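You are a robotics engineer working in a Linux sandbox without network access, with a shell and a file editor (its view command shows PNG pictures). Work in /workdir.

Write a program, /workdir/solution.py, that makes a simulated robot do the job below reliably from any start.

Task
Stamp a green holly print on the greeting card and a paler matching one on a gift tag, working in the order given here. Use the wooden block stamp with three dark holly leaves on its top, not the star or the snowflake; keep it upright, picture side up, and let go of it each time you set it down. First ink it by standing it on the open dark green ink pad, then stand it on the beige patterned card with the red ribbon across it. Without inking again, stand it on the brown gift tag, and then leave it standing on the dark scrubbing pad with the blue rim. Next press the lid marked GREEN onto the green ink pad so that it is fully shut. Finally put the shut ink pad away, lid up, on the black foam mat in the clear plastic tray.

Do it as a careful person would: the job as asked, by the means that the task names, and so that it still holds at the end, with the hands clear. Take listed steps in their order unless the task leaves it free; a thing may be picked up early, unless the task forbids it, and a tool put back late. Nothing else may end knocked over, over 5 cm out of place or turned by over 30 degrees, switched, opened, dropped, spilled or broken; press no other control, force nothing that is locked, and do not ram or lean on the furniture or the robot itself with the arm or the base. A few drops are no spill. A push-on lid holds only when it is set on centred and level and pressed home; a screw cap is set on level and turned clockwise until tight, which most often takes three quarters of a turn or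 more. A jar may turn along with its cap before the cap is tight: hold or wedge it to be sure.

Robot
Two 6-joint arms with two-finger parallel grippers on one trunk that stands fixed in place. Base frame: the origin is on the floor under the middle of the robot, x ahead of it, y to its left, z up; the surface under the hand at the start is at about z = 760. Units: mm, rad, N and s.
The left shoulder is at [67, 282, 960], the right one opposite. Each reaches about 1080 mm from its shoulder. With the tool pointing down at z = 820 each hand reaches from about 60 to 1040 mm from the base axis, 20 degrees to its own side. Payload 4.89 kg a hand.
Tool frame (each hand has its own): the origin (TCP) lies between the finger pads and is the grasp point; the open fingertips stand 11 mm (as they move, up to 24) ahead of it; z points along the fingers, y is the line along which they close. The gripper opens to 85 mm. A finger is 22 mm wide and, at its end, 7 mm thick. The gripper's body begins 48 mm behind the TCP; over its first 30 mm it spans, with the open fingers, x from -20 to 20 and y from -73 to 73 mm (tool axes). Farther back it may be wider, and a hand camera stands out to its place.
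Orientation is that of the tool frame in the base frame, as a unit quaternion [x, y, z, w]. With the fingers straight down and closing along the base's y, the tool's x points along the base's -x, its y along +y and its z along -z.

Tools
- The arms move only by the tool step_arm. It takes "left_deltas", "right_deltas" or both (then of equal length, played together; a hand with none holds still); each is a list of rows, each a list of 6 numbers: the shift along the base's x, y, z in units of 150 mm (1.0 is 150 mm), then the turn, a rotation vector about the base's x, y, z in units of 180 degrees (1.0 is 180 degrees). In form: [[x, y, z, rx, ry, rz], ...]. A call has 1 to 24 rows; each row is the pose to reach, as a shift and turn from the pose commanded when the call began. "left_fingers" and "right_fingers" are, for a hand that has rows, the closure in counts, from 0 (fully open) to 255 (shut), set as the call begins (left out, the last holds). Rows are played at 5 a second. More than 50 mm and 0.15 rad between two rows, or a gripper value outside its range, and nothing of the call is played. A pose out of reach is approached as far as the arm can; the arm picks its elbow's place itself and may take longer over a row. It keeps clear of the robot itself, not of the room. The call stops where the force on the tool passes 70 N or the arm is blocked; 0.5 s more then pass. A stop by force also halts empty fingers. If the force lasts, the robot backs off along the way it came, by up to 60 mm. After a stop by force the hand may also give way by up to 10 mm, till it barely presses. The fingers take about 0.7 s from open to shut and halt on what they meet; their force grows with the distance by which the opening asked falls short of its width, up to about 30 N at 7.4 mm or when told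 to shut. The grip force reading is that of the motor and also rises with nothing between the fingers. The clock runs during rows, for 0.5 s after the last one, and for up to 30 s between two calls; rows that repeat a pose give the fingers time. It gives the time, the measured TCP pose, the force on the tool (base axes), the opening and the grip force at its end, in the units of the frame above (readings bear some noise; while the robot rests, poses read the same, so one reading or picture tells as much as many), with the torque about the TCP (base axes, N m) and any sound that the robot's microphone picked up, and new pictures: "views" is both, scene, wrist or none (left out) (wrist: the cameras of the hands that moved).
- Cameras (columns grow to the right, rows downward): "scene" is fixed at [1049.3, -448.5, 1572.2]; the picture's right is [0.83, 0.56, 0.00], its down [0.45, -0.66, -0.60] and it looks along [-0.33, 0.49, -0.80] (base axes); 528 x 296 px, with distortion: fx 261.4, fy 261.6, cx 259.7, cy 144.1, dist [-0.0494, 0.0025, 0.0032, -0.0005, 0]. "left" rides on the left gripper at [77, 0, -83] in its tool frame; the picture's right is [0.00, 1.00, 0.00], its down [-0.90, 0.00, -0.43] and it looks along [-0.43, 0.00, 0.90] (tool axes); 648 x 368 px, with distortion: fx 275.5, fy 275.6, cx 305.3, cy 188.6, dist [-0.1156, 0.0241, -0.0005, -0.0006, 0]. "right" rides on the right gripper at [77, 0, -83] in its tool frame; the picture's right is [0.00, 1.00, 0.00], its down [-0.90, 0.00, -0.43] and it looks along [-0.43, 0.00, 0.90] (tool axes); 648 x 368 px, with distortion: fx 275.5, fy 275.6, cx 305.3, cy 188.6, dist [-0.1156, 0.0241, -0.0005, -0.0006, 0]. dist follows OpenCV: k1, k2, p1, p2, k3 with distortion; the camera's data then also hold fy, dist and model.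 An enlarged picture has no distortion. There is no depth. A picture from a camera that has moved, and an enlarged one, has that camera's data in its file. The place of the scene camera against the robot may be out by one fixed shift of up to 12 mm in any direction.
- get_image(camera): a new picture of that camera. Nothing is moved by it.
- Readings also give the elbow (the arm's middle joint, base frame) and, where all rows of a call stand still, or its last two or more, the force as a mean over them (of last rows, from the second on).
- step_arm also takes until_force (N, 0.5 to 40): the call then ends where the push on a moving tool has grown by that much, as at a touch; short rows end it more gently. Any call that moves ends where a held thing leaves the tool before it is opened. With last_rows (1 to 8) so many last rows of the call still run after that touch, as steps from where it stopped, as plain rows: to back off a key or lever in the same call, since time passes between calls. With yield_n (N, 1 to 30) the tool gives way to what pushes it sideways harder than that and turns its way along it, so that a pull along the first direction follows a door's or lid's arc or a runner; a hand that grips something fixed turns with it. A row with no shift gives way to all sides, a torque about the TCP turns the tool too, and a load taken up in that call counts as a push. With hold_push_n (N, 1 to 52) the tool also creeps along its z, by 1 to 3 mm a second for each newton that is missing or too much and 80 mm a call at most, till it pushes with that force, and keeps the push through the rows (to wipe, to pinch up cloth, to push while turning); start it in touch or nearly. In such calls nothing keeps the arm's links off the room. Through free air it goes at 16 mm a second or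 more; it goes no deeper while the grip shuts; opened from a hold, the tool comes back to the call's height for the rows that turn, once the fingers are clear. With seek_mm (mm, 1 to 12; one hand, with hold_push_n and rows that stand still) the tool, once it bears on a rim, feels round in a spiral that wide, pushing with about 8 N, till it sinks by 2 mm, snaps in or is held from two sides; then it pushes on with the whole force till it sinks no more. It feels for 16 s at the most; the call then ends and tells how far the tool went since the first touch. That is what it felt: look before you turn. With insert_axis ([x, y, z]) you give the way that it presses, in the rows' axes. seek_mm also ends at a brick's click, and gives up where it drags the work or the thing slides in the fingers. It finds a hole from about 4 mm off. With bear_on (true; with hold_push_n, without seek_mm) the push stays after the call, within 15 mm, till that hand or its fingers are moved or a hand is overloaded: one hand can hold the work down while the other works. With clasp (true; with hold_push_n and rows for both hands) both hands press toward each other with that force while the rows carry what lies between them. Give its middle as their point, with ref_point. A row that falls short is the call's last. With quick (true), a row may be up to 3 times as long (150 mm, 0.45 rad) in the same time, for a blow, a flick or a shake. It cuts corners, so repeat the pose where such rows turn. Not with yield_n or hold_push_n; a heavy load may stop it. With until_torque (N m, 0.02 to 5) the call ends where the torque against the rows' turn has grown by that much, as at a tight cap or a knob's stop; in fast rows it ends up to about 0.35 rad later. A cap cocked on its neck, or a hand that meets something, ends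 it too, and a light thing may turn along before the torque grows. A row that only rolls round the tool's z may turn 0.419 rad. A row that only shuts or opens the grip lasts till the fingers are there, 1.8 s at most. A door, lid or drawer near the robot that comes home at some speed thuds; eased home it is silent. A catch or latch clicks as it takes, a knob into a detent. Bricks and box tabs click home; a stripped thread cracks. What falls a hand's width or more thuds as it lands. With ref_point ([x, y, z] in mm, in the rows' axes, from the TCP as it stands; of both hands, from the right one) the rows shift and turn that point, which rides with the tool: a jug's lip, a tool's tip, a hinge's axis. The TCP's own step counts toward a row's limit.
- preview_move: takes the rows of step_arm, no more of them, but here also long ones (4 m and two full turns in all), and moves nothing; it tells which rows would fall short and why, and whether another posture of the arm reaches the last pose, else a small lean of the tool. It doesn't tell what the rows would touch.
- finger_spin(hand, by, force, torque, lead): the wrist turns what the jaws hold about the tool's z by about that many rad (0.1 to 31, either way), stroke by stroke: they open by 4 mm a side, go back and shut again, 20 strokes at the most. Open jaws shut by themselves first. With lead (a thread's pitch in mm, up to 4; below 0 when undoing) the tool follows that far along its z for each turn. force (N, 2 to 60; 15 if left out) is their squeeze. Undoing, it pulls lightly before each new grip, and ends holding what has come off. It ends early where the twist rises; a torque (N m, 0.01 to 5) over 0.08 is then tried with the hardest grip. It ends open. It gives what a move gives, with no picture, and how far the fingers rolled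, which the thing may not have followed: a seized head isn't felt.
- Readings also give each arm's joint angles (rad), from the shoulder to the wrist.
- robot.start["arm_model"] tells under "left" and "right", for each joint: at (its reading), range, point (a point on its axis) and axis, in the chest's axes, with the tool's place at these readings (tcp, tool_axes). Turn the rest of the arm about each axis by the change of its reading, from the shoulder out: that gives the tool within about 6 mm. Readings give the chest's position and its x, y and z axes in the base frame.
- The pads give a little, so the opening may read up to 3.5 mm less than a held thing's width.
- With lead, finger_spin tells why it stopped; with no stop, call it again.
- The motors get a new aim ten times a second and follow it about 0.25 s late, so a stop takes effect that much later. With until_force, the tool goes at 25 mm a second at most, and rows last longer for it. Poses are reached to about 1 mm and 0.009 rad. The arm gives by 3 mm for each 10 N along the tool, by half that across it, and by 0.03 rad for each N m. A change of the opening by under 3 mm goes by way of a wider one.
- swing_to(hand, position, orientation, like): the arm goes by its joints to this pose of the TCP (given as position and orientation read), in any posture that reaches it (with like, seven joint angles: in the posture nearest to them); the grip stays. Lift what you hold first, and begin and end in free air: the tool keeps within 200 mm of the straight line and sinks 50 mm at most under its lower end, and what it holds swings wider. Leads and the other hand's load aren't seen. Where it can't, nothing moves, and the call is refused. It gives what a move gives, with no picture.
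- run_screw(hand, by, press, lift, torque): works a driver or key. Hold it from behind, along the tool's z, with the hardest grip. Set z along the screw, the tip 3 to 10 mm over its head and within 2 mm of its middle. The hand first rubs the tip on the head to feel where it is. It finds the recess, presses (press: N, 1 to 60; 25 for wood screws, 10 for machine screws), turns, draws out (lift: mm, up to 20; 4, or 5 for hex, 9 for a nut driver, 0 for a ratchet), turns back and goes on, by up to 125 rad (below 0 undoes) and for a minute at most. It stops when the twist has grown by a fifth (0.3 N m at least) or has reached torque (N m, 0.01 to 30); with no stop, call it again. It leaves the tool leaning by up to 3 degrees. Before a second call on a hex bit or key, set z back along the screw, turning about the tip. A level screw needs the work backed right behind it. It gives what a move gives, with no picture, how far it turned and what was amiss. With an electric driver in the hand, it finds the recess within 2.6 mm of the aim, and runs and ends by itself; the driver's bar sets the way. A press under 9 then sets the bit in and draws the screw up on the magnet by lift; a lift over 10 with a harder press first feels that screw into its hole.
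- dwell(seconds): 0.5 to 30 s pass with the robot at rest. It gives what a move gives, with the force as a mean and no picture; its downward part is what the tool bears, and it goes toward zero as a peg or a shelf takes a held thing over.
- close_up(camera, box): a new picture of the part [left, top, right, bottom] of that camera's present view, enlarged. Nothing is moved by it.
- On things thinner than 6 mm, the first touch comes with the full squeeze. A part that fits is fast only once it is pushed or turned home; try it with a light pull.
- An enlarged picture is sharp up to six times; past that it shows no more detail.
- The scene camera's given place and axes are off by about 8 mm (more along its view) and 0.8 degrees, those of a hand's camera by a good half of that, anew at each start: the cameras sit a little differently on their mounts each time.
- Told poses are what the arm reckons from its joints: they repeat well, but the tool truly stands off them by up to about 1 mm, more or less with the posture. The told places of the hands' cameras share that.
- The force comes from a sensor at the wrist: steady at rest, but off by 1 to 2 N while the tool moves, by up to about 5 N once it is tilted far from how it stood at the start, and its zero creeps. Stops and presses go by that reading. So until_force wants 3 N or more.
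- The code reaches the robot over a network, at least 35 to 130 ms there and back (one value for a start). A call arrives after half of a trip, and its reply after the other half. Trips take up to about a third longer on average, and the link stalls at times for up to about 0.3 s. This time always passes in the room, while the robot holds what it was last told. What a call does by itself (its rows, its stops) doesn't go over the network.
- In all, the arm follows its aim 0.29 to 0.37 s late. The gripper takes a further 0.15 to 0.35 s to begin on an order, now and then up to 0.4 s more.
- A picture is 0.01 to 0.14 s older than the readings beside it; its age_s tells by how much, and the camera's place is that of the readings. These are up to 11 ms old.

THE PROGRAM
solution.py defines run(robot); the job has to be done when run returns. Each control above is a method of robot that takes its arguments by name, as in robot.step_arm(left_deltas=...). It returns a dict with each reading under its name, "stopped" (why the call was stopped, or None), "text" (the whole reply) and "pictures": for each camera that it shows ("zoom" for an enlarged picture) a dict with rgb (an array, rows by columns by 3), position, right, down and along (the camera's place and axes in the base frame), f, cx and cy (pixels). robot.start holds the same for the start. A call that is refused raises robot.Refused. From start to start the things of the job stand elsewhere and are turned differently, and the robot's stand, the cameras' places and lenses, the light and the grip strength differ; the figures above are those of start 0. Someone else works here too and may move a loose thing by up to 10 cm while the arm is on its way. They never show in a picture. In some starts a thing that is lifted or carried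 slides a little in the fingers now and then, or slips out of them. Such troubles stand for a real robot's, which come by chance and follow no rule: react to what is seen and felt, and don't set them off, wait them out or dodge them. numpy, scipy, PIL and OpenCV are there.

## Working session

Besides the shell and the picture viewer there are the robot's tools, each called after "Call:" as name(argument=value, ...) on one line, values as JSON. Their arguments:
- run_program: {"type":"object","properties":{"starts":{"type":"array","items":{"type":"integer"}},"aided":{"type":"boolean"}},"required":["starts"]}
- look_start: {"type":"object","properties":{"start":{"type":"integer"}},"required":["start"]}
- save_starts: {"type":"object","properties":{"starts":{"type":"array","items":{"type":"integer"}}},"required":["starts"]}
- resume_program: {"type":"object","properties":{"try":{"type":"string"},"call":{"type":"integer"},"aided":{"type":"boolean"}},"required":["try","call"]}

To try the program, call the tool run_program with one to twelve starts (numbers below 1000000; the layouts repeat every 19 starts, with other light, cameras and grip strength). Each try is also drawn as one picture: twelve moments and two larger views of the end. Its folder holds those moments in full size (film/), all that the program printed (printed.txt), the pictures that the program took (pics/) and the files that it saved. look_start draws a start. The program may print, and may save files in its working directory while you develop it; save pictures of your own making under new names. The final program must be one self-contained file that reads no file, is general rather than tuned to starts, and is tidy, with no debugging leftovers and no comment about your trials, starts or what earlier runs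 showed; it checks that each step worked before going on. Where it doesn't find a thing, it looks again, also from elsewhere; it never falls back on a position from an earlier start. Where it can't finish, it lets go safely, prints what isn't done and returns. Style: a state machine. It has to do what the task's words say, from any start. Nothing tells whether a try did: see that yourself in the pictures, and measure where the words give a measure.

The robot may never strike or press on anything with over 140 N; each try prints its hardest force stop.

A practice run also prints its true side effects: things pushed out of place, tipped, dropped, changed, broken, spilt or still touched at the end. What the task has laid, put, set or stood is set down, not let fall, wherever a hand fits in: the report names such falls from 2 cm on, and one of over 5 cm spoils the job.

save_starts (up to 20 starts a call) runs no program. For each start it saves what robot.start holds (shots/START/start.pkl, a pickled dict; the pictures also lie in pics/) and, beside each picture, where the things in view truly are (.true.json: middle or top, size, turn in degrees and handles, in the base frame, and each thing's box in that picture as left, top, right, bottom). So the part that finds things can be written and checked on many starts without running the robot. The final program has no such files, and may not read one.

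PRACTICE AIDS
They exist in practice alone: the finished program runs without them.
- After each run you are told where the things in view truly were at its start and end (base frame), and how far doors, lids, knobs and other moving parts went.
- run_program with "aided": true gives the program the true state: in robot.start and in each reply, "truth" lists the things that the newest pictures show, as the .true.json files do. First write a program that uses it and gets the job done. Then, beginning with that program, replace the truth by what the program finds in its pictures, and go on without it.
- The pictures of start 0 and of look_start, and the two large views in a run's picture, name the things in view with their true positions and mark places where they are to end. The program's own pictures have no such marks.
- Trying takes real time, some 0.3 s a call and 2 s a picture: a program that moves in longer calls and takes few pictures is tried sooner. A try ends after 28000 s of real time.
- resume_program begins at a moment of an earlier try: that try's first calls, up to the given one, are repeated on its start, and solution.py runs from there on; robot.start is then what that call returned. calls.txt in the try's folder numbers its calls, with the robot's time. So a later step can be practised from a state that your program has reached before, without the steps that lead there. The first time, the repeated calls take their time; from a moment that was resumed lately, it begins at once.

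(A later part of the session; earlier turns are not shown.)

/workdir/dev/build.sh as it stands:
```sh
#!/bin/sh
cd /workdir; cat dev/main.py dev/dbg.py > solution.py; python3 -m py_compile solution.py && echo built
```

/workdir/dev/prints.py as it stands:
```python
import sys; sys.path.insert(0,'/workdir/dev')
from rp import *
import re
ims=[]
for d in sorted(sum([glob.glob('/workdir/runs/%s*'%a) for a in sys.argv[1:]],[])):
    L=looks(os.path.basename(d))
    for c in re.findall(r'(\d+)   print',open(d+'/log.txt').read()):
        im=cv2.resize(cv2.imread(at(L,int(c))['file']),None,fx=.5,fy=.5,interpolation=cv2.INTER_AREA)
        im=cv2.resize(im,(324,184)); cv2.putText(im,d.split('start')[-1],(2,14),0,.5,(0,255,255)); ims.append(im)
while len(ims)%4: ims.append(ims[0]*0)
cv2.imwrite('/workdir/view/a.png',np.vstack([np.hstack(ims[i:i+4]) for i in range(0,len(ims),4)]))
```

Call:
resume_program(try="048_start117", call=315, aided=true)

```text
start 117: the program ran to its end; ended at 388 s after 84 calls; force stops 0; side effects: none; picture: runs/055_start117/film.png
truly, at the start (base frame, mm): holly stamp middle [731.0, 241.0, 772.0], turned 7.0 degrees; green ink pad middle [913.0, 200.0, 768.0], turned -13.0 degrees; acetate card front middle [895.0, -82.0, 761.0], turned -137.0 degrees; kraft gift tag middle [725.0, 49.0, 760.0], turned 134.0 degrees; stamp scrubbing pad middle [561.0, 22.0, 767.0], turned -172.0 degrees; black foam stamping mat middle [855.0, -285.0, 770.0], turned -103.0 degrees; felt ink blender middle [582.0, 350.0, 793.0], turned -90.0 degrees; stamping platform lid middle [730.0, 390.0, 780.0], turned to -0.2 degrees (shut 0.0, open 115.0); greeting cling stamp middle [725.0, 390.0, 775.0], turned -90.0 degrees; eraser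 middle [580.0, 440.0, 766.0], turned -70.0 degrees; cream gift tag middle [585.0, -140.0, 760.0], turned 7.0 degrees; stamping platform middle [730.0, 390.0, 772.0], turned -90.0 degrees; scalloped stamp block middle [430.0, -150.0, 772.0], turned -90.0 degrees; embossing machine crank middle [775.0, 556.0, 906.0], turned to 0.0 degrees (shut 0.0, open 360.0); snowflake stamp middle [450.0, 350.0, 772.0], turned -90.0 degrees; star stamp middle [450.0, 250.0, 772.0], turned -90.0 degrees
truly, at the end (base frame, mm): holly stamp middle [560.0, 23.0, 787.0], turned 7.0 degrees; green ink pad middle [852.0, -287.0, 784.0], turned -14.0 degrees; acetate card front middle [895.0, -81.0, 761.0], turned -137.0 degrees; kraft gift tag middle [725.0, 49.0, 760.0], turned 134.0 degrees; stamp scrubbing pad middle [561.0, 22.0, 767.0], turned -172.0 degrees; black foam stamping mat middle [855.0, -286.0, 770.0], turned -103.0 degrees; green ink pad lid middle [852.0, -287.0, 789.0], turned -14.0 degrees; clear plastic tray middle [870.0, -290.0, 775.0], turned -104.0 degrees; red pearl sticker middle [767.0, -183.0, 762.0], turned -90.0 degrees; red pearl sticker middle [768.0, -172.0, 762.0], turned -90.0 degrees; red pearl sticker middle [771.0, -162.0, 762.0], turned -90.0 degrees; red pearl sticker middle [773.0, -151.0, 762.0], turned -90.0 degrees; red pearl sticker middle [774.0, -140.0, 762.0], turned -90.0 degrees; pearl sticker sheet middle [750.0, -158.0, 760.0], turned -100.0 degrees; seal press lever middle [902.0, -505.0, 830.0], turned to 24.0 degrees (shut 24.0, open 0.0); red pearl sticker middle [776.0, -130.0, 762.0], turned -90.0 degrees
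truly, parts that move: stamping platform lid turns from 0 (shut) to 115 (open) degrees: -0.2 at the start, -0.2 to -0.2 on the way, -0.2 at the end; embossing machine crank turns from 0 (shut) to 360 (open) degrees: 0 at the start, 0 to 0 on the way, 0 at the end; seal press lever turns from 24 (shut) to 0 (open) degrees: 24 at the start, 24 to 24 on the way, 24 at the end
```

```bash
cd /workdir && grep -v "^[0-9]*     \. " runs/055*/log.txt | grep -v azimuth | cut -c1-170
```

```text
2 begin lay the lid on a free piece of table
2 prepare lay the lid on a free piece of table
5    lean? green lid 0.67 0.68 1.50
6    lean? green lid 0.78 0.77 0.54
6   spot green lid [584.2 182.5 779.9] -22.98 q 0.78 shown 1.00 dz 0.00 tilt 0.00 err [0.17 -0.54] 0.0
10   free [453.0 147.0 760.0] 80.32
10 pick lay the lid on a free piece of table
12 lay the lid on a free piece of table lean 0 yaws -22.98 54.79
17   still green lid [-0.07 -0.01 0.02] q 0.82 shown 1.00 tilt 0.00 err [0.10 -0.54] 0.0
18   straddle 0.40
21   hold green lid q 0.82 vs centred [-0.38 -0.42 0.05] err [0.25 -0.15] 0.2
24   slide [0.02 0.16 0.02] like 0.99 err [0.12 -0.26 0.33] tilt 0.2 true 0
24 carry lay the lid on a free piece of table t=327.8
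26   slide [0.03 0.14 0.07] like 0.99 err [0.41 -0.16 0.64] tilt 0.2 true 0
29   slide [0.00 0.19 -0.05] like 0.98 err [0.30 -0.22 0.10] tilt 0.1 true 0
29 set_down lay the lid on a free piece of table
31 leave_on lay the lid on a free piece of table
34 secure press the lid onto the ink pad
38   top press set() 0.16
40 check press the lid onto the ink pad
42   still shut ink pad [-0.43 0.46 -0.25] q 0.73 shown 1.00 tilt 0.00 err [0.18 0.02] -0.5
42 tick_off press the lid onto the ink pad
42 begin put the ink pad on the foam mat
42 prepare put the ink pad on the foam mat
48   spot foam mat [855.0 -285.2 776.0] 166.99 q 0.83 shown 1.00 dz -0.75 tilt 0.00 err [0.05 -0.21] -0.0
52   spot shut ink pad [453.3 146.9 779.3] 54.65 q 0.74 shown 1.00 dz 0.72 tilt 0.00 err [0.34 -0.07] -0.3
52 pick put the ink pad on the foam mat
54 put the ink pad on the foam mat lean 0 yaws 54.65 -13.01
58   still shut ink pad [-0.11 -0.01 -0.14] q 0.64 shown 1.00 tilt 0.00 err [0.24 -0.08] -0.5
59   straddle 6.88
62   hold shut ink pad q 0.61 vs centred [-0.40 0.16 -0.30] err [0.33 0.35] -0.4
65   slide [-0.00 0.18 -0.01] like 0.99 err [0.44 0.24 2.17] tilt 0.1 true 0
65 carry put the ink pad on the foam mat t=370.4
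67   slide [0.01 0.17 0.01] like 0.98 err [0.24 0.33 2.28] tilt 0.1 true 0
70   slide [0.08 0.09 0.03] like 0.97 err [0.05 -0.52 2.26] tilt 0.1 true 0
72   still foam mat [-2.20 -0.21 -0.78] q 0.79 shown 0.16 tilt 0.00 err [-2.15 -0.42] -0.8
72 set_down put the ink pad on the foam mat
75   slide [0.09 0.08 0.03] like 0.97 err [0.84 -0.42 1.37] tilt 0.1 true 0
75 press put the ink pad on the foam mat
76   pressed put the ink pad on the foam mat early -0.10 tilt 0.05 t=381.8
78 check put the ink pad on the foam mat
80   still shut ink pad [-0.55 -1.97 0.13] q 0.76 shown 1.00 tilt 0.00 err [0.77 -0.54] 0.4
80 tick_off put the ink pad on the foam mat
80 begin []
80 finish []
```

```bash
cd /workdir && sh dev/build.sh
```

```text
built
```

Call:
run_program(starts=[200,201,202,203,204,205,206,207,208,209], aided=false)

```text
start 200: the program ran to its end; ended at 377 s after 380 calls; force stops 0; side effects: none; picture: runs/056_start200/film.png
truly, at the start (base frame, mm): holly stamp middle [615.0, 263.0, 772.0], turned 57.0 degrees; green ink pad middle [900.0, 156.0, 768.0], turned -111.0 degrees; acetate card front middle [895.0, -82.0, 761.0], turned -137.0 degrees; kraft gift tag middle [670.0, 65.0, 760.0], turned 178.0 degrees; stamp scrubbing pad middle [560.0, 71.0, 767.0], turned 61.0 degrees; black foam stamping mat middle [855.0, -285.0, 770.0], turned -103.0 degrees; felt ink blender middle [582.0, 350.0, 793.0], turned -90.0 degrees; cream gift tag middle [585.0, -140.0, 760.0], turned 7.0 degrees; stamping platform lid middle [730.0, 390.0, 780.0], turned to -0.2 degrees (shut 0.0, open 115.0); greeting cling stamp middle [725.0, 390.0, 775.0], turned -90.0 degrees; scalloped stamp block middle [430.0, -150.0, 772.0], turned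 -90.0 degrees; white card blank middle [603.0, -385.0, 760.0], turned 1.0 degrees; stamping platform middle [730.0, 390.0, 772.0], turned -90.0 degrees; embossing machine crank middle [775.0, 556.0, 906.0], turned to 0.0 degrees (shut 0.0, open 360.0); eraser middle [580.0, 440.0, 766.0], turned -70.0 degrees; pearl sticker sheet middle [749.0, -158.0, 760.0], turned -100.0 degrees
truly, at the end (base frame, mm): holly stamp middle [560.0, 71.0, 787.0], turned -29.0 degrees; green ink pad middle [855.0, -285.0, 784.0], turned 166.0 degrees; acetate card front middle [894.0, -83.0, 761.0], turned -137.0 degrees; kraft gift tag middle [670.0, 64.0, 760.0], turned 179.0 degrees; stamp scrubbing pad middle [560.0, 71.0, 767.0], turned 61.0 degrees; black foam stamping mat middle [855.0, -285.0, 770.0], turned -103.0 degrees; green ink pad lid middle [855.0, -285.0, 789.0], turned -13.0 degrees; clear plastic tray middle [870.0, -288.0, 775.0], turned -104.0 degrees; red pearl sticker middle [766.0, -183.0, 762.0], turned -90.0 degrees; red pearl sticker middle [768.0, -173.0, 762.0], turned -90.0 degrees; red pearl sticker middle [770.0, -162.0, 762.0], turned -90.0 degrees; red pearl sticker middle [772.0, -152.0, 762.0], turned -90.0 degrees; red pearl sticker middle [774.0, -141.0, 762.0], turned -90.0 degrees; pearl sticker sheet middle [749.0, -158.0, 760.0], turned -100.0 degrees; seal press lever middle [902.0, -505.0, 830.0], turned to 24.0 degrees (shut 24.0, open 0.0); red pearl sticker middle [776.0, -131.0, 762.0], turned -90.0 degrees
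truly, parts that move: stamping platform lid turns from 0 (shut) to 115 (open) degrees: -0.2 at the start, -0.2 to -0.2 on the way, -0.2 at the end; embossing machine crank turns from 0 (shut) to 360 (open) degrees: 0 at the start, 0 to 0 on the way, 0 at the end; stamp cleaner pump slides from 0 (shut) to 6 (open) mm: -0 at the start, -0 to -0 on the way, -0 at the end; seal press lever turns from 24 (shut) to 0 (open) degrees: 24 at the start, 24 to 24 on the way, 24 at the end
Setback: the holly stamp slipped out of the fingers

start 201: the program ran to its end; ended at 369 s after 365 calls; force stops 0; side effects: none; picture: runs/056_start201/film.png
truly, at the start (base frame, mm): holly stamp middle [511.0, 170.0, 772.0], turned 163.0 degrees; green ink pad middle [863.0, 157.0, 768.0], turned -132.0 degrees; acetate card front middle [845.0, -82.0, 761.0], turned -137.0 degrees; kraft gift tag middle [674.0, 8.0, 760.0], turned -145.0 degrees; stamp scrubbing pad middle [539.0, 41.0, 767.0], turned 178.0 degrees; black foam stamping mat middle [805.0, -285.0, 770.0], turned -103.0 degrees; cream gift tag middle [535.0, -140.0, 760.0], turned 7.0 degrees; scalloped stamp block middle [380.0, -150.0, 772.0], turned -90.0 degrees; embossing machine crank middle [725.0, 556.0, 906.0], turned to 0.0 degrees (shut 0.0, open 360.0); stamping platform lid middle [680.0, 390.0, 780.0], turned to -0.2 degrees (shut 0.0, open 115.0); greeting cling stamp middle [675.0, 390.0, 775.0], turned -90.0 degrees; stamping platform middle [680.0, 390.0, 772.0], turned -90.0 degrees; felt ink blender middle [532.0, 350.0, 793.0], turned -90.0 degrees; pearl sticker sheet middle [699.0, -158.0, 760.0], turned -100.0 degrees; white card blank middle [553.0, -385.0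, 760.0], turned 1.0 degrees; gem sticker sheet middle [685.0, -88.0, 760.0], turned -72.0 degrees
truly, at the end (base frame, mm): holly stamp middle [539.0, 41.0, 787.0], turned -93.0 degrees; green ink pad middle [803.0, -285.0, 784.0], turned 166.0 degrees; acetate card front middle [845.0, -82.0, 761.0], turned -137.0 degrees; kraft gift tag middle [673.0, 7.0, 760.0], turned -144.0 degrees; stamp scrubbing pad middle [539.0, 41.0, 767.0], turned 178.0 degrees; black foam stamping mat middle [805.0, -285.0, 770.0], turned -103.0 degrees; green ink pad lid middle [803.0, -285.0, 789.0], turned -14.0 degrees; clear plastic tray middle [820.0, -288.0, 775.0], turned -104.0 degrees; red pearl sticker middle [716.0, -183.0, 762.0], turned -90.0 degrees; red pearl sticker middle [718.0, -173.0, 762.0], turned -90.0 degrees; red pearl sticker middle [721.0, -162.0, 762.0], turned -90.0 degrees; red pearl sticker middle [722.0, -152.0, 762.0], turned -90.0 degrees; red pearl sticker middle [724.0, -141.0, 762.0], turned -90.0 degrees; pearl sticker sheet middle [699.0, -158.0, 760.0], turned -100.0 degrees; seal press lever middle [852.0, -505.0, 830.0], turned to 24.0 degrees (shut 24.0, open 0.0); red pearl sticker middle [726.0, -130.0, 762.0], turned -90.0 degrees
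truly, parts that move: embossing machine crank turns from 0 (shut) to 360 (open) degrees: 0 at the start, 0 to 0 on the way, 0 at the end; stamping platform lid turns from 0 (shut) to 115 (open) degrees: -0.2 at the start, -0.2 to -0.2 on the way, -0.2 at the end; stamp cleaner pump slides from 0 (shut) to 6 (open) mm: -0 at the start, -0 to -0 on the way, -0 at the end; seal press lever turns from 24 (shut) to 0 (open) degrees: 24 at the start, 24 to 24 on the way, 24 at the end
Setback: the shut ink pad slipped out of the fingers

start 202: the program ran to its end; ended at 394 s after 364 calls; force stops 0; side effects: none; picture: runs/056_start202/film.png
truly, at the start (base frame, mm): holly stamp middle [732.0, 248.0, 772.0], turned -100.0 degrees; green ink pad middle [870.0, 170.0, 768.0], turned -90.0 degrees; acetate card front middle [845.0, -82.0, 761.0], turned -137.0 degrees; kraft gift tag middle [670.0, 30.0, 760.0], turned 0.0 degrees; stamp scrubbing pad middle [583.0, -6.0, 767.0], turned -96.0 degrees; black foam stamping mat middle [805.0, -285.0, 770.0], turned -103.0 degrees; felt ink blender middle [532.0, 350.0, 793.0], turned -90.0 degrees; stamping platform lid middle [680.0, 390.0, 780.0], turned to -0.2 degrees (shut 0.0, open 115.0); greeting cling stamp middle [675.0, 390.0, 775.0], turned -90.0 degrees; eraser middle [530.0, 440.0, 766.0], turned -70.0 degrees; stamping platform middle [680.0, 390.0, 772.0], turned -90.0 degrees; snowflake stamp middle [400.0, 350.0, 772.0], turned -90.0 degrees; star stamp middle [400.0, 250.0, 772.0], turned -90.0 degrees; square stamp block middle [640.0, 165.0, 766.0], turned -99.0 degrees; pearl sticker sheet middle [699.0, -158.0, 760.0], turned -100.0 degrees; clear plastic tray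 middle [820.0, -288.0, 775.0], turned -104.0 degrees
truly, at the end (base frame, mm): holly stamp middle [582.0, -6.0, 787.0], turned -6.0 degrees; green ink pad middle [805.0, -285.0, 784.0], turned -13.0 degrees; acetate card front middle [845.0, -82.0, 761.0], turned -137.0 degrees; kraft gift tag middle [670.0, 29.0, 760.0], turned 1.0 degrees; stamp scrubbing pad middle [583.0, -6.0, 767.0], turned -96.0 degrees; black foam stamping mat middle [805.0, -285.0, 770.0], turned -103.0 degrees; green ink pad lid middle [805.0, -285.0, 789.0], turned -13.0 degrees; clear plastic tray middle [820.0, -288.0, 775.0], turned -104.0 degrees; red pearl sticker middle [716.0, -183.0, 762.0], turned -90.0 degrees; red pearl sticker middle [718.0, -173.0, 762.0], turned -90.0 degrees; red pearl sticker middle [721.0, -162.0, 762.0], turned -90.0 degrees; red pearl sticker middle [722.0, -151.0, 762.0], turned -90.0 degrees; red pearl sticker middle [724.0, -141.0, 762.0], turned -90.0 degrees; pearl sticker sheet middle [699.0, -158.0, 760.0], turned -100.0 degrees; seal press lever middle [852.0, -505.0, 830.0], turned to 24.0 degrees (shut 24.0, open 0.0); red pearl sticker middle [726.0, -130.0, 762.0], turned -90.0 degrees
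truly, parts that move: stamping platform lid turns from 0 (shut) to 115 (open) degrees: -0.2 at the start, -0.2 to -0.2 on the way, -0.2 at the end; embossing machine crank turns from 0 (shut) to 360 (open) degrees: 0 at the start, 0 to 0 on the way, 0 at the end; stamp cleaner pump slides from 0 (shut) to 6 (open) mm: -0 at the start, -0 to -0 on the way, -0 at the end; seal press lever turns from 24 (shut) to 0 (open) degrees: 24 at the start, 24 to 24 on the way, 24 at the end
Setback: the shut ink pad slipped out of the fingers

start 203: the program ran to its end; ended at 365 s after 346 calls; force stops 0; side effects: none; picture: runs/056_start203/film.png
truly, at the start (base frame, mm): holly stamp middle [622.0, 194.0, 772.0], turned -78.0 degrees; green ink pad middle [895.0, 137.0, 768.0], turned -121.0 degrees; acetate card front middle [845.0, -132.0, 761.0], turned -137.0 degrees; kraft gift tag middle [529.0, -80.0, 760.0], turned 93.0 degrees; stamp scrubbing pad middle [524.0, 80.0, 767.0], turned -76.0 degrees; black foam stamping mat middle [805.0, -335.0, 770.0], turned -103.0 degrees; cream gift tag middle [535.0, -190.0, 760.0], turned 7.0 degrees; white card blank middle [553.0, -435.0, 760.0], turned 1.0 degrees; pearl sticker sheet middle [699.0, -208.0, 760.0], turned -100.0 degrees; scalloped stamp block middle [380.0, -200.0, 772.0], turned -90.0 degrees; felt ink blender middle [532.0, 300.0, 793.0], turned -90.0 degrees; gem sticker sheet middle [685.0, -138.0, 760.0], turned -72.0 degrees; gold border sticker middle [703.0, -134.0, 761.0], turned -72.0 degrees; stamping platform lid middle [680.0, 340.0, 780.0], turned to -0.2 degrees (shut 0.0, open 115.0); greeting cling stamp middle [675.0, 340.0, 775.0], turned -90.0 degrees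; embossing machine crank middle [725.0, 506.0, 906.0], turned to 0.0 degrees (shut 0.0, open 360.0)
truly, at the end (base frame, mm): holly stamp middle [524.0, 80.0, 787.0], turned -77.0 degrees; green ink pad middle [805.0, -334.0, 784.0], turned 166.0 degrees; acetate card front middle [845.0, -131.0, 761.0], turned -137.0 degrees; kraft gift tag middle [530.0, -80.0, 760.0], turned 94.0 degrees; stamp scrubbing pad middle [524.0, 80.0, 767.0], turned -76.0 degrees; black foam stamping mat middle [805.0, -335.0, 770.0], turned -103.0 degrees; green ink pad lid middle [805.0, -334.0, 789.0], turned -13.0 degrees; clear plastic tray middle [820.0, -338.0, 775.0], turned -104.0 degrees; red pearl sticker middle [717.0, -233.0, 762.0], turned -90.0 degrees; red pearl sticker middle [718.0, -222.0, 762.0], turned -90.0 degrees; red pearl sticker middle [721.0, -212.0, 762.0], turned -90.0 degrees; red pearl sticker middle [722.0, -201.0, 762.0], turned -90.0 degrees; red pearl sticker middle [724.0, -190.0, 762.0], turned -90.0 degrees; pearl sticker sheet middle [699.0, -208.0, 760.0], turned -100.0 degrees; seal press lever middle [852.0, -555.0, 830.0], turned to 24.0 degrees (shut 24.0, open 0.0); red pearl sticker middle [726.0, -180.0, 762.0], turned -90.0 degrees
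truly, parts that move: stamping platform lid turns from 0 (shut) to 115 (open) degrees: -0.2 at the start, -0.2 to -0.2 on the way, -0.2 at the end; embossing machine crank turns from 0 (shut) to 360 (open) degrees: 0 at the start, 0 to 0 on the way, 0 at the end; seal press lever turns from 24 (shut) to 0 (open) degrees: 24 at the start, 24 to 24 on the way, 24 at the end

start 204: the program ran to its end; ended at 350 s after 342 calls; force stops 0; side effects: none; picture: runs/056_start204/film.png
truly, at the start (base frame, mm): holly stamp middle [553.0, 220.0, 772.0], turned -52.0 degrees; green ink pad middle [897.0, 143.0, 768.0], turned 160.0 degrees; acetate card front middle [845.0, -132.0, 761.0], turned -137.0 degrees; kraft gift tag middle [558.0, 93.0, 760.0], turned 5.0 degrees; stamp scrubbing pad middle [583.0, -38.0, 767.0], turned -99.0 degrees; black foam stamping mat middle [805.0, -335.0, 770.0], turned -103.0 degrees; felt ink blender middle [532.0, 300.0, 793.0], turned -90.0 degrees; clear plastic tray middle [820.0, -338.0, 775.0], turned -104.0 degrees; pearl sticker sheet middle [699.0, -208.0, 760.0], turned -100.0 degrees; embossing machine crank middle [725.0, 506.0, 906.0], turned to 0.0 degrees (shut 0.0, open 360.0); stamping platform lid middle [680.0, 340.0, 780.0], turned to -0.2 degrees (shut 0.0, open 115.0); greeting cling stamp middle [675.0, 340.0, 775.0], turned -90.0 degrees; white card blank middle [553.0, -435.0, 760.0], turned 1.0 degrees; eraser middle [530.0, 390.0, 766.0], turned -70.0 degrees; stamping platform middle [680.0, 340.0, 772.0], turned -90.0 degrees; red fine liner middle [680.0, -553.0, 766.0], turned -175.0 degrees
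truly, at the end (base frame, mm): holly stamp middle [582.0, -37.0, 787.0], turned -99.0 degrees; green ink pad middle [805.0, -335.0, 784.0], turned 167.0 degrees; acetate card front middle [845.0, -131.0, 761.0], turned -137.0 degrees; kraft gift tag middle [559.0, 93.0, 760.0], turned 6.0 degrees; stamp scrubbing pad middle [583.0, -38.0, 767.0], turned -99.0 degrees; black foam stamping mat middle [805.0, -335.0, 770.0], turned -103.0 degrees; green ink pad lid middle [805.0, -335.0, 789.0], turned -13.0 degrees; clear plastic tray middle [820.0, -338.0, 775.0], turned -104.0 degrees; red pearl sticker middle [717.0, -233.0, 762.0], turned -90.0 degrees; red pearl sticker middle [718.0, -222.0, 762.0], turned -90.0 degrees; red pearl sticker middle [721.0, -212.0, 762.0], turned -90.0 degrees; red pearl sticker middle [722.0, -201.0, 762.0], turned -90.0 degrees; red pearl sticker middle [724.0, -190.0, 762.0], turned -90.0 degrees; pearl sticker sheet middle [699.0, -208.0, 760.0], turned -100.0 degrees; seal press lever middle [852.0, -555.0, 830.0], turned to 24.0 degrees (shut 24.0, open 0.0); red pearl sticker middle [726.0, -180.0, 762.0], turned -90.0 degrees
truly, parts that move: embossing machine crank turns from 0 (shut) to 360 (open) degrees: 0 at the start, 0 to 0 on the way, 0 at the end; stamping platform lid turns from 0 (shut) to 115 (open) degrees: -0.2 at the start, -0.2 to -0.2 on the way, -0.2 at the end; seal press lever turns from 24 (shut) to 0 (open) degrees: 24 at the start, 24 to 24 on the way, 24 at the end

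start 205: the program ran to its end; ended at 355 s after 356 calls; force stops 0; side effects: none; picture: runs/056_start205/film.png
truly, at the start (base frame, mm): holly stamp middle [519.0, 220.0, 772.0], turned -112.0 degrees; green ink pad middle [879.0, 214.0, 768.0], turned 0.0 degrees; acetate card front middle [845.0, -82.0, 761.0], turned -137.0 degrees; kraft gift tag middle [608.0, -99.0, 760.0], turned -26.0 degrees; stamp scrubbing pad middle [559.0, 61.0, 767.0], turned 179.0 degrees; black foam stamping mat middle [805.0, -285.0, 770.0], turned -103.0 degrees; embossing machine crank middle [725.0, 556.0, 906.0], turned to 0.0 degrees (shut 0.0, open 360.0); stamping platform lid middle [680.0, 390.0, 780.0], turned to -0.2 degrees (shut 0.0, open 115.0); greeting cling stamp middle [675.0, 390.0, 775.0], turned -90.0 degrees; stamping platform middle [680.0, 390.0, 772.0], turned -90.0 degrees; felt ink blender middle [532.0, 350.0, 793.0], turned -90.0 degrees; eraser middle [530.0, 440.0, 766.0], turned -70.0 degrees; white card blank middle [553.0, -385.0, 760.0], turned 1.0 degrees; cream gift tag middle [535.0, -140.0, 760.0], turned 7.0 degrees; square stamp block middle [640.0, 165.0, 766.0], turned -99.0 degrees; pearl sticker sheet middle [699.0, -158.0, 760.0], turned -100.0 degrees
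truly, at the end (base frame, mm): holly stamp middle [559.0, 60.0, 787.0], turned -92.0 degrees; green ink pad middle [802.0, -284.0, 784.0], turned -14.0 degrees; acetate card front middle [845.0, -81.0, 761.0], turned -137.0 degrees; stamp scrubbing pad middle [559.0, 61.0, 767.0], turned 179.0 degrees; black foam stamping mat middle [805.0, -285.0, 770.0], turned -103.0 degrees; green ink pad lid middle [802.0, -284.0, 789.0], turned -14.0 degrees; clear plastic tray middle [820.0, -288.0, 775.0], turned -104.0 degrees; red pearl sticker middle [717.0, -183.0, 762.0], turned -90.0 degrees; red pearl sticker middle [719.0, -172.0, 762.0], turned -90.0 degrees; red pearl sticker middle [721.0, -162.0, 762.0], turned -90.0 degrees; red pearl sticker middle [723.0, -151.0, 762.0], turned -90.0 degrees; red pearl sticker middle [724.0, -140.0, 762.0], turned -90.0 degrees; pearl sticker sheet middle [700.0, -158.0, 760.0], turned -100.0 degrees; seal press lever middle [852.0, -505.0, 830.0], turned to 24.0 degrees (shut 24.0, open 0.0); red pearl sticker middle [726.0, -130.0, 762.0], turned -90.0 degrees; felt ink blender middle [532.0, 350.0, 793.0], turned -90.0 degrees
truly, parts that move: embossing machine crank turns from 0 (shut) to 360 (open) degrees: 0 at the start, 0 to 0 on the way, 0 at the end; stamping platform lid turns from 0 (shut) to 115 (open) degrees: -0.2 at the start, -0.2 to -0.2 on the way, -0.2 at the end; stamp cleaner pump slides from 0 (shut) to 6 (open) mm: -0 at the start, -0 to -0 on the way, -0 at the end; seal press lever turns from 24 (shut) to 0 (open) degrees: 24 at the start, 24 to 24 on the way, 24 at the end
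Setback: the holly stamp is no longer where it was

start 206: the program ran to its end; ended at 345 s after 350 calls; force stops 0; side effects: none; picture: runs/056_start206/film.png
truly, at the start (base frame, mm): holly stamp middle [693.0, 244.0, 772.0], turned 142.0 degrees; green ink pad middle [931.0, 194.0, 768.0], turned 71.0 degrees; acetate card front middle [895.0, -82.0, 761.0], turned -137.0 degrees; kraft gift tag middle [708.0, 12.0, 760.0], turned -104.0 degrees; stamp scrubbing pad middle [561.0, 4.0, 767.0], turned 29.0 degrees; black foam stamping mat middle [855.0, -285.0, 770.0], turned -103.0 degrees; felt ink blender middle [582.0, 350.0, 793.0], turned -90.0 degrees; clear plastic tray middle [870.0, -288.0, 775.0], turned -104.0 degrees; white card blank middle [603.0, -385.0, 760.0], turned 1.0 degrees; pearl sticker sheet middle [749.0, -158.0, 760.0], turned -100.0 degrees; eraser middle [580.0, 440.0, 766.0], turned -70.0 degrees; stamping platform lid middle [730.0, 390.0, 780.0], turned to -0.2 degrees (shut 0.0, open 115.0); red fine liner middle [730.0, -503.0, 766.0], turned -175.0 degrees; black fine liner middle [693.0, -498.0, 766.0], turned -177.0 degrees; greeting cling stamp middle [725.0, 390.0, 775.0], turned -90.0 degrees; embossing machine crank middle [775.0, 556.0, 906.0], turned to 0.0 degrees (shut 0.0, open 360.0)
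truly, at the end (base frame, mm): holly stamp middle [560.0, 5.0, 787.0], turned 29.0 degrees; green ink pad middle [854.0, -285.0, 784.0], turned -13.0 degrees; acetate card front middle [895.0, -81.0, 761.0], turned -137.0 degrees; kraft gift tag middle [708.0, 13.0, 760.0], turned -103.0 degrees; stamp scrubbing pad middle [561.0, 4.0, 767.0], turned 29.0 degrees; black foam stamping mat middle [855.0, -285.0, 770.0], turned -103.0 degrees; green ink pad lid middle [854.0, -285.0, 789.0], turned -13.0 degrees; clear plastic tray middle [870.0, -288.0, 775.0], turned -104.0 degrees; red pearl sticker middle [767.0, -183.0, 762.0], turned -90.0 degrees; red pearl sticker middle [768.0, -172.0, 762.0], turned -90.0 degrees; red pearl sticker middle [771.0, -162.0, 762.0], turned -90.0 degrees; red pearl sticker middle [773.0, -151.0, 762.0], turned -90.0 degrees; red pearl sticker middle [774.0, -140.0, 762.0], turned -90.0 degrees; pearl sticker sheet middle [750.0, -158.0, 760.0], turned -100.0 degrees; seal press lever middle [902.0, -505.0, 830.0], turned to 24.0 degrees (shut 24.0, open 0.0); red pearl sticker middle [776.0, -130.0, 762.0], turned -90.0 degrees
truly, parts that move: stamping platform lid turns from 0 (shut) to 115 (open) degrees: -0.2 at the start, -0.2 to -0.2 on the way, -0.2 at the end; embossing machine crank turns from 0 (shut) to 360 (open) degrees: 0 at the start, 0 to 0 on the way, 0 at the end; stamp cleaner pump slides from 0 (shut) to 6 (open) mm: -0 at the start, -0 to -0 on the way, -0 at the end; seal press lever turns from 24 (shut) to 0 (open) degrees: 24 at the start, 24 to 24 on the way, 24 at the end

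start 207: the program ran to its end; ended at 364 s after 345 calls; force stops 0; side effects: none; picture: runs/056_start207/film.png
truly, at the start (base frame, mm): holly stamp middle [644.0, 259.0, 772.0], turned 112.0 degrees; green ink pad middle [911.0, 186.0, 768.0], turned 78.0 degrees; acetate card front middle [895.0, -82.0, 761.0], turned -137.0 degrees; kraft gift tag middle [729.0, 39.0, 760.0], turned -87.0 degrees; stamp scrubbing pad middle [616.0, -16.0, 767.0], turned -91.0 degrees; black foam stamping mat middle [855.0, -285.0, 770.0], turned -103.0 degrees; felt ink blender middle [582.0, 350.0, 793.0], turned -90.0 degrees; stamping platform lid middle [730.0, 390.0, 780.0], turned to -0.2 degrees (shut 0.0, open 115.0); greeting cling stamp middle [725.0, 390.0, 775.0], turned -90.0 degrees; square stamp block middle [690.0, 165.0, 766.0], turned -99.0 degrees; stamping platform middle [730.0, 390.0, 772.0], turned -90.0 degrees; pearl sticker sheet middle [749.0, -158.0, 760.0], turned -100.0 degrees; cream gift tag middle [585.0, -140.0, 760.0], turned 7.0 degrees; eraser middle [580.0, 440.0, 766.0], turned -70.0 degrees; green ink pad lid middle [800.0, 160.0, 766.0], turned -90.0 degrees; gem sticker sheet middle [735.0, -88.0, 760.0], turned -72.0 degrees
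truly, at the end (base frame, mm): holly stamp middle [614.0, -16.0, 787.0], turned 179.0 degrees; green ink pad middle [855.0, -284.0, 784.0], turned 167.0 degrees; acetate card front middle [895.0, -82.0, 761.0], turned -137.0 degrees; kraft gift tag middle [729.0, 39.0, 760.0], turned -87.0 degrees; stamp scrubbing pad middle [616.0, -16.0, 767.0], turned -91.0 degrees; black foam stamping mat middle [855.0, -285.0, 770.0], turned -103.0 degrees; green ink pad lid middle [855.0, -284.0, 789.0], turned -13.0 degrees; clear plastic tray middle [870.0, -288.0, 775.0], turned -104.0 degrees; red pearl sticker middle [766.0, -183.0, 762.0], turned -90.0 degrees; red pearl sticker middle [768.0, -173.0, 762.0], turned -90.0 degrees; red pearl sticker middle [771.0, -162.0, 762.0], turned -90.0 degrees; red pearl sticker middle [772.0, -152.0, 762.0], turned -90.0 degrees; red pearl sticker middle [774.0, -141.0, 762.0], turned -90.0 degrees; pearl sticker sheet middle [749.0, -158.0, 760.0], turned -100.0 degrees; seal press lever middle [902.0, -505.0, 830.0], turned to 24.0 degrees (shut 24.0, open 0.0); red pearl sticker middle [776.0, -130.0, 762.0], turned -90.0 degrees
truly, parts that move: stamping platform lid turns from 0 (shut) to 115 (open) degrees: -0.2 at the start, -0.2 to -0.2 on the way, -0.2 at the end; embossing machine crank turns from 0 (shut) to 360 (open) degrees: 0 at the start, 0 to 0 on the way, 0 at the end; stamp cleaner pump slides from 0 (shut) to 6 (open) mm: -0 at the start, -0 to -0 on the way, -0 at the end; seal press lever turns from 24 (shut) to 0 (open) degrees: 24 at the start, 24 to 24 on the way, 24 at the end

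start 208: the program ran to its end; ended at 342 s after 337 calls; force stops 0; side effects: none; picture: runs/056_start208/film.png
truly, at the start (base frame, mm): holly stamp middle [652.0, 319.0, 772.0], turned 130.0 degrees; green ink pad middle [870.0, 220.0, 768.0], turned -90.0 degrees; acetate card front middle [845.0, -32.0, 761.0], turned -137.0 degrees; kraft gift tag middle [597.0, 15.0, 760.0], turned 121.0 degrees; stamp scrubbing pad middle [515.0, 144.0, 767.0], turned -14.0 degrees; black foam stamping mat middle [805.0, -235.0, 770.0], turned -103.0 degrees; embossing machine crank middle [725.0, 606.0, 906.0], turned to 0.0 degrees (shut 0.0, open 360.0); stamping platform lid middle [680.0, 440.0, 780.0], turned to -0.2 degrees (shut 0.0, open 115.0); greeting cling stamp middle [675.0, 440.0, 775.0], turned -90.0 degrees; felt ink blender middle [532.0, 400.0, 793.0], turned -90.0 degrees; stamping platform middle [680.0, 440.0, 772.0], turned -90.0 degrees; eraser middle [530.0, 490.0, 766.0], turned -70.0 degrees; cream gift tag middle [535.0, -90.0, 760.0], turned 7.0 degrees; snowflake stamp middle [400.0, 400.0, 772.0], turned -90.0 degrees; square stamp block middle [640.0, 215.0, 766.0], turned -99.0 degrees; scalloped stamp block middle [380.0, -100.0, 772.0], turned -90.0 degrees
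truly, at the end (base frame, mm): holly stamp middle [515.0, 144.0, 787.0], turned 76.0 degrees; green ink pad middle [803.0, -235.0, 784.0], turned -14.0 degrees; acetate card front middle [845.0, -31.0, 761.0], turned -137.0 degrees; kraft gift tag middle [598.0, 15.0, 760.0], turned 121.0 degrees; stamp scrubbing pad middle [515.0, 144.0, 767.0], turned -14.0 degrees; black foam stamping mat middle [805.0, -235.0, 770.0], turned -103.0 degrees; green ink pad lid middle [803.0, -235.0, 789.0], turned -14.0 degrees; clear plastic tray middle [820.0, -238.0, 775.0], turned -104.0 degrees; red pearl sticker middle [717.0, -133.0, 762.0], turned -90.0 degrees; red pearl sticker middle [719.0, -122.0, 762.0], turned -90.0 degrees; red pearl sticker middle [721.0, -112.0, 762.0], turned -90.0 degrees; red pearl sticker middle [723.0, -101.0, 762.0], turned -90.0 degrees; red pearl sticker middle [724.0, -90.0, 762.0], turned -90.0 degrees; pearl sticker sheet middle [700.0, -107.0, 760.0], turned -100.0 degrees; seal press lever middle [852.0, -455.0, 830.0], turned to 24.0 degrees (shut 24.0, open 0.0); red pearl sticker middle [726.0, -80.0, 762.0], turned -90.0 degrees
truly, parts that move: embossing machine crank turns from 0 (shut) to 360 (open) degrees: 0 at the start, 0 to 0 on the way, 0 at the end; stamping platform lid turns from 0 (shut) to 115 (open) degrees: -0.2 at the start, -0.2 to -0.2 on the way, -0.2 at the end; stamp cleaner pump slides from 0 (shut) to 6 (open) mm: -0 at the start, -0 to -0 on the way, -0 at the end; heat tool switch slides from 0 (shut) to 8 (open) mm: 0 at the start, 0 to 0 on the way, 0 at the end; seal press lever turns from 24 (shut) to 0 (open) degrees: 24 at the start, 24 to 24 on the way, 24 at the end

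start 209: the program ran to its end; ended at 381 s after 374 calls; force stops 0; side effects: none; picture: runs/056_start209/film.png
truly, at the start (base frame, mm): holly stamp middle [638.0, 332.0, 772.0], turned -83.0 degrees; green ink pad middle [955.0, 214.0, 768.0], turned -90.0 degrees; acetate card front middle [945.0, -32.0, 761.0], turned -137.0 degrees; kraft gift tag middle [755.0, 89.0, 760.0], turned -88.0 degrees; stamp scrubbing pad middle [651.0, 35.0, 767.0], turned 100.0 degrees; black foam stamping mat middle [905.0, -235.0, 770.0], turned -103.0 degrees; felt ink blender middle [632.0, 400.0, 793.0], turned -90.0 degrees; cream gift tag middle [635.0, -90.0, 760.0], turned 7.0 degrees; scalloped stamp block middle [480.0, -100.0, 772.0], turned -90.0 degrees; eraser middle [630.0, 490.0, 766.0], turned -70.0 degrees; stamping platform lid middle [780.0, 440.0, 780.0], turned to -0.2 degrees (shut 0.0, open 115.0); greeting cling stamp middle [775.0, 440.0, 775.0], turned -90.0 degrees; snowflake stamp middle [500.0, 400.0, 772.0], turned -90.0 degrees; stamping platform middle [780.0, 440.0, 772.0], turned -90.0 degrees; star stamp middle [500.0, 300.0, 772.0], turned -90.0 degrees; embossing machine crank middle [825.0, 606.0, 906.0], turned to 0.0 degrees (shut 0.0, open 360.0)
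truly, at the end (base frame, mm): holly stamp middle [650.0, 35.0, 787.0], turned 10.0 degrees; green ink pad middle [904.0, -234.0, 784.0], turned -13.0 degrees; acetate card front middle [945.0, -31.0, 761.0], turned -137.0 degrees; kraft gift tag middle [755.0, 90.0, 760.0], turned -87.0 degrees; stamp scrubbing pad middle [651.0, 35.0, 767.0], turned 100.0 degrees; black foam stamping mat middle [905.0, -235.0, 770.0], turned -103.0 degrees; green ink pad lid middle [904.0, -234.0, 789.0], turned -13.0 degrees; clear plastic tray middle [920.0, -238.0, 775.0], turned -104.0 degrees; red pearl sticker middle [817.0, -133.0, 762.0], turned -90.0 degrees; red pearl sticker middle [818.0, -122.0, 762.0], turned -90.0 degrees; red pearl sticker middle [821.0, -112.0, 762.0], turned -90.0 degrees; red pearl sticker middle [823.0, -101.0, 762.0], turned -90.0 degrees; red pearl sticker middle [824.0, -90.0, 762.0], turned -90.0 degrees; pearl sticker sheet middle [800.0, -108.0, 760.0], turned -100.0 degrees; seal press lever middle [952.0, -455.0, 830.0], turned to 24.0 degrees (shut 24.0, open 0.0); red pearl sticker middle [826.0, -80.0, 762.0], turned -90.0 degrees
truly, parts that move: stamping platform lid turns from 0 (shut) to 115 (open) degrees: -0.2 at the start, -0.2 to -0.2 on the way, -0.2 at the end; embossing machine crank turns from 0 (shut) to 360 (open) degrees: 0 at the start, 0 to 0 on the way, 0 at the end; stamp cleaner pump slides from 0 (shut) to 6 (open) mm: -0 at the start, -0 to -0 on the way, -0 at the end; heat tool switch slides from 0 (shut) to 8 (open) mm: 0 at the start, 0 to 0 on the way, 0 at the end; seal press lever turns from 24 (shut) to 0 (open) degrees: 24 at the start, 24 to 24 on the way, 24 at the end
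```

```bash
cd /workdir; python3 dev/sum.py 056 | cut -c1-260; python3 dev/prints.py 056; grep -v "^[0-9]*     \. " runs/056_start200/log.txt | grep -v azimuth | grep -n -B14 -A32 "slipped" | cut -c1-150
```

```text
056_start200 bear 10 11 12 11 13 | print [50, 20] | touch [] snap ["{'snap'} -2.30"] [] | lean 0,12,12,12,0,0,0,0, room ['80'] tips 5.8 -0.1 7.5 8.7
    slides [('49', '-0.10 4.95 1.17', '0.94')]
    120 !! Setback: the holly stamp slipped out of the fingers
056_start201 bear 10 10 10 9 12 | print [54, 26] | touch [] snap ["{'snap'} 0.10"] [] | lean 0,0,0,0,0,0,0,0, room ['80', '80'] tips -0.0 7.5 9.8 8.3
    low 115:still card 0.37; 334:spot shut ink  0.64;
    266 !! Setback: the shut ink pad slipped out of the fingers
056_start202 bear 11 12 11 9 12 | print [54, 22] | touch [] snap ["{'snap'} -0.50"] [] | lean 0,0,0,0,0,0,0,0, room ['80', '80'] tips 0.5 7.5 10.3 7.8
    low 116:still card 0.38;
    slides [('49', '0.37 3.30 -0.68', '0.97'), ('114', '0.44 4.07 -0.90', '0.96'), ('137', '-1.40 16.87 5.99', '0.97'), ('142', '0.04 0.86 3.43', '0.94')]
    265 !! Setback: the shut ink pad slipped out of the fingers
056_start203 bear 12 11 10 10 13 | print [51, 20] | touch [] snap ["{'snap'} 0.09"] [] | lean 0,6,6,0,0,0,0, room ['74'] tips -0.4 7.5 8.1
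    low 120:still card 0.46;
    slides [('123', '0.98 5.44 -1.67', '0.97'), ('236', '0.03 7.20 0.01', '0.97')]
056_start204 bear 11 11 11 9 12 | print [46, 25] | touch [] snap ["{'snap'} 0.20"] [] | lean 0,6,6,0,6,0,0, room ['80'] tips 0.1 7.0 7.9
    low 41:hold holly sta 0.54; 311:spot shut ink  0.64;
056_start205 bear 11 10 11 9 13 | print [52, 20] | touch [] snap ["{'snap'} -0.20"] [] | lean 0,0,0,0,0,0,0,0, room ['77'] tips 0.6 7.9 8.1
    low 37:still holly sta -0.14; 135:still card 0.40;
    slides [('69', '0.09 5.26 0.59', '0.96')]
    37 !! Setback: the holly stamp is no longer where it was
056_start206 bear 12 12 11 11 12 | print [50, 19] | touch [] snap ["{'snap'} -0.60"] [] | lean 0,12,12,0,0,0,0, room ['81'] tips -0.2 7.9 7.9
    slides [('65', '0.54 -0.36 1.10', '0.96')]
056_start207 bear 11 12 11 10 12 | print [49, 19] | touch [] snap ["{'snap'} 0.30"] [] | lean 0,12,12,0,0,0,0, room ['81'] tips 0.2 6.8 7.8
    slides [('120', '0.95 2.38 -1.44', '0.96'), ('190', '-1.44 8.60 0.32', '0.94')]
056_start208 bear 10 11 11 10 14 | print [47, 19] | touch [] snap ["{'snap'} 0.10"] [] | lean 0,0,0,0,0,0,0, room ['82'] tips 0.1 7.6 7.8
    low 115:still card 0.30;
056_start209 bear 11 11 11 9 12 | print [48, 20] | touch [] snap ["{'snap'} 0.21"] [] | lean 6,18,18,0,18,6,0, room ['80'] tips 0.3 6.9 8.6
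    low 273:still shut ink  0.46;
    31   not seen holly stamp
28-83 tick_off ink the stamp
29-83 begin stamp the card
30-83 prepare stamp the card
31-89   spot gift tag [669.0 63.5 760.4] 178.44 q 0.89 shown 1.00 dz 0.30 tilt 0.00 
32-97   spot card [893.7 -83.2 761.0] -136.98 q 0.88 shown 1.00 dz 0.18 tilt 0.00 
33-101   spot holly stamp [898.3 153.8 799.5] -16.05 q 0.93 shown 1.00 dz -0.00 tilt 0.00 
34-101 pick stamp the card
35-105 stamp the card lean 12 yaws -16.05 -30.02
36-109   still holly stamp [0.57 -0.21 0.43] q 0.77 shown 1.00 tilt 0.00 
37-110   straddle 6.10
38-113   hold holly stamp q 0.71 vs centred [0.12 -0.49 -0.53] 
39-116   slide [0.50 -0.45 0.32] like 0.97 
40-116 carry stamp the card t=129.4
41-118   slide [0.23 -0.16 0.26] like 0.96 
42:120 !! Setback: the holly stamp slipped out of the fingers
43-120 recover stamp the card
44-123 begin stamp the card
45-123 prepare stamp the card
46-129    lean? holly stamp 0.77 0.77 3.40
47-130    lean? holly stamp 0.69 0.64 6.93
48-130   spot holly stamp [893.1 34.6 784.0] -27.05 q 0.69 shown 1.00 dz -5.52 tilt 0.00 
49-130 pick stamp the card
50-134 stamp the card lean 12 yaws -27.05 -30.02
51-138   still holly stamp [1.36 -0.09 1.35] q 0.67 shown 1.00 tilt 0.00 
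52-139   straddle 6.70
53-142   hold holly stamp q 0.70 vs centred [-0.10 -0.15 -1.22] 
54-145   slide [-0.11 0.22 -0.00] like 0.98 
55-145 carry stamp the card t=152.8
56-147   slide [0.05 0.04 0.24] like 0.97 
57-150   slide [0.00 0.09 0.07] like 0.97 
58-152   still card [-0.78 -0.66 0.21] q 0.85 shown 0.24 tilt 0.00 
59-152 set_down stamp the card
60-155   slide [0.16 -0.09 0.09] like 0.97 
61-155 press stamp the card
62-159   bear 10.60
63-160   pressed stamp the card early -0.40 tilt 0.10 t=164.2
64-162 check stamp the card
65-164   still holly stamp [-1.60 0.21 -0.09] q 0.74 shown 1.00 tilt 0.00 
66-164 tick_off stamp the card
67-164 begin stamp the gift tag
68-164 pick stamp the gift tag
69-170 stamp the gift tag lean 12 yaws -29.73 -1.56
70-171   straddle 6.10
71-174   hold holly stamp q 0.61 vs centred [-0.29 -0.34 -1.27] 
72-177   slide [0.26 -0.21 0.11] like 0.98 
73-177 carry stamp the gift tag t=174.5
74-179   slide [0.07 -0.00 0.04] like 0.98 
```

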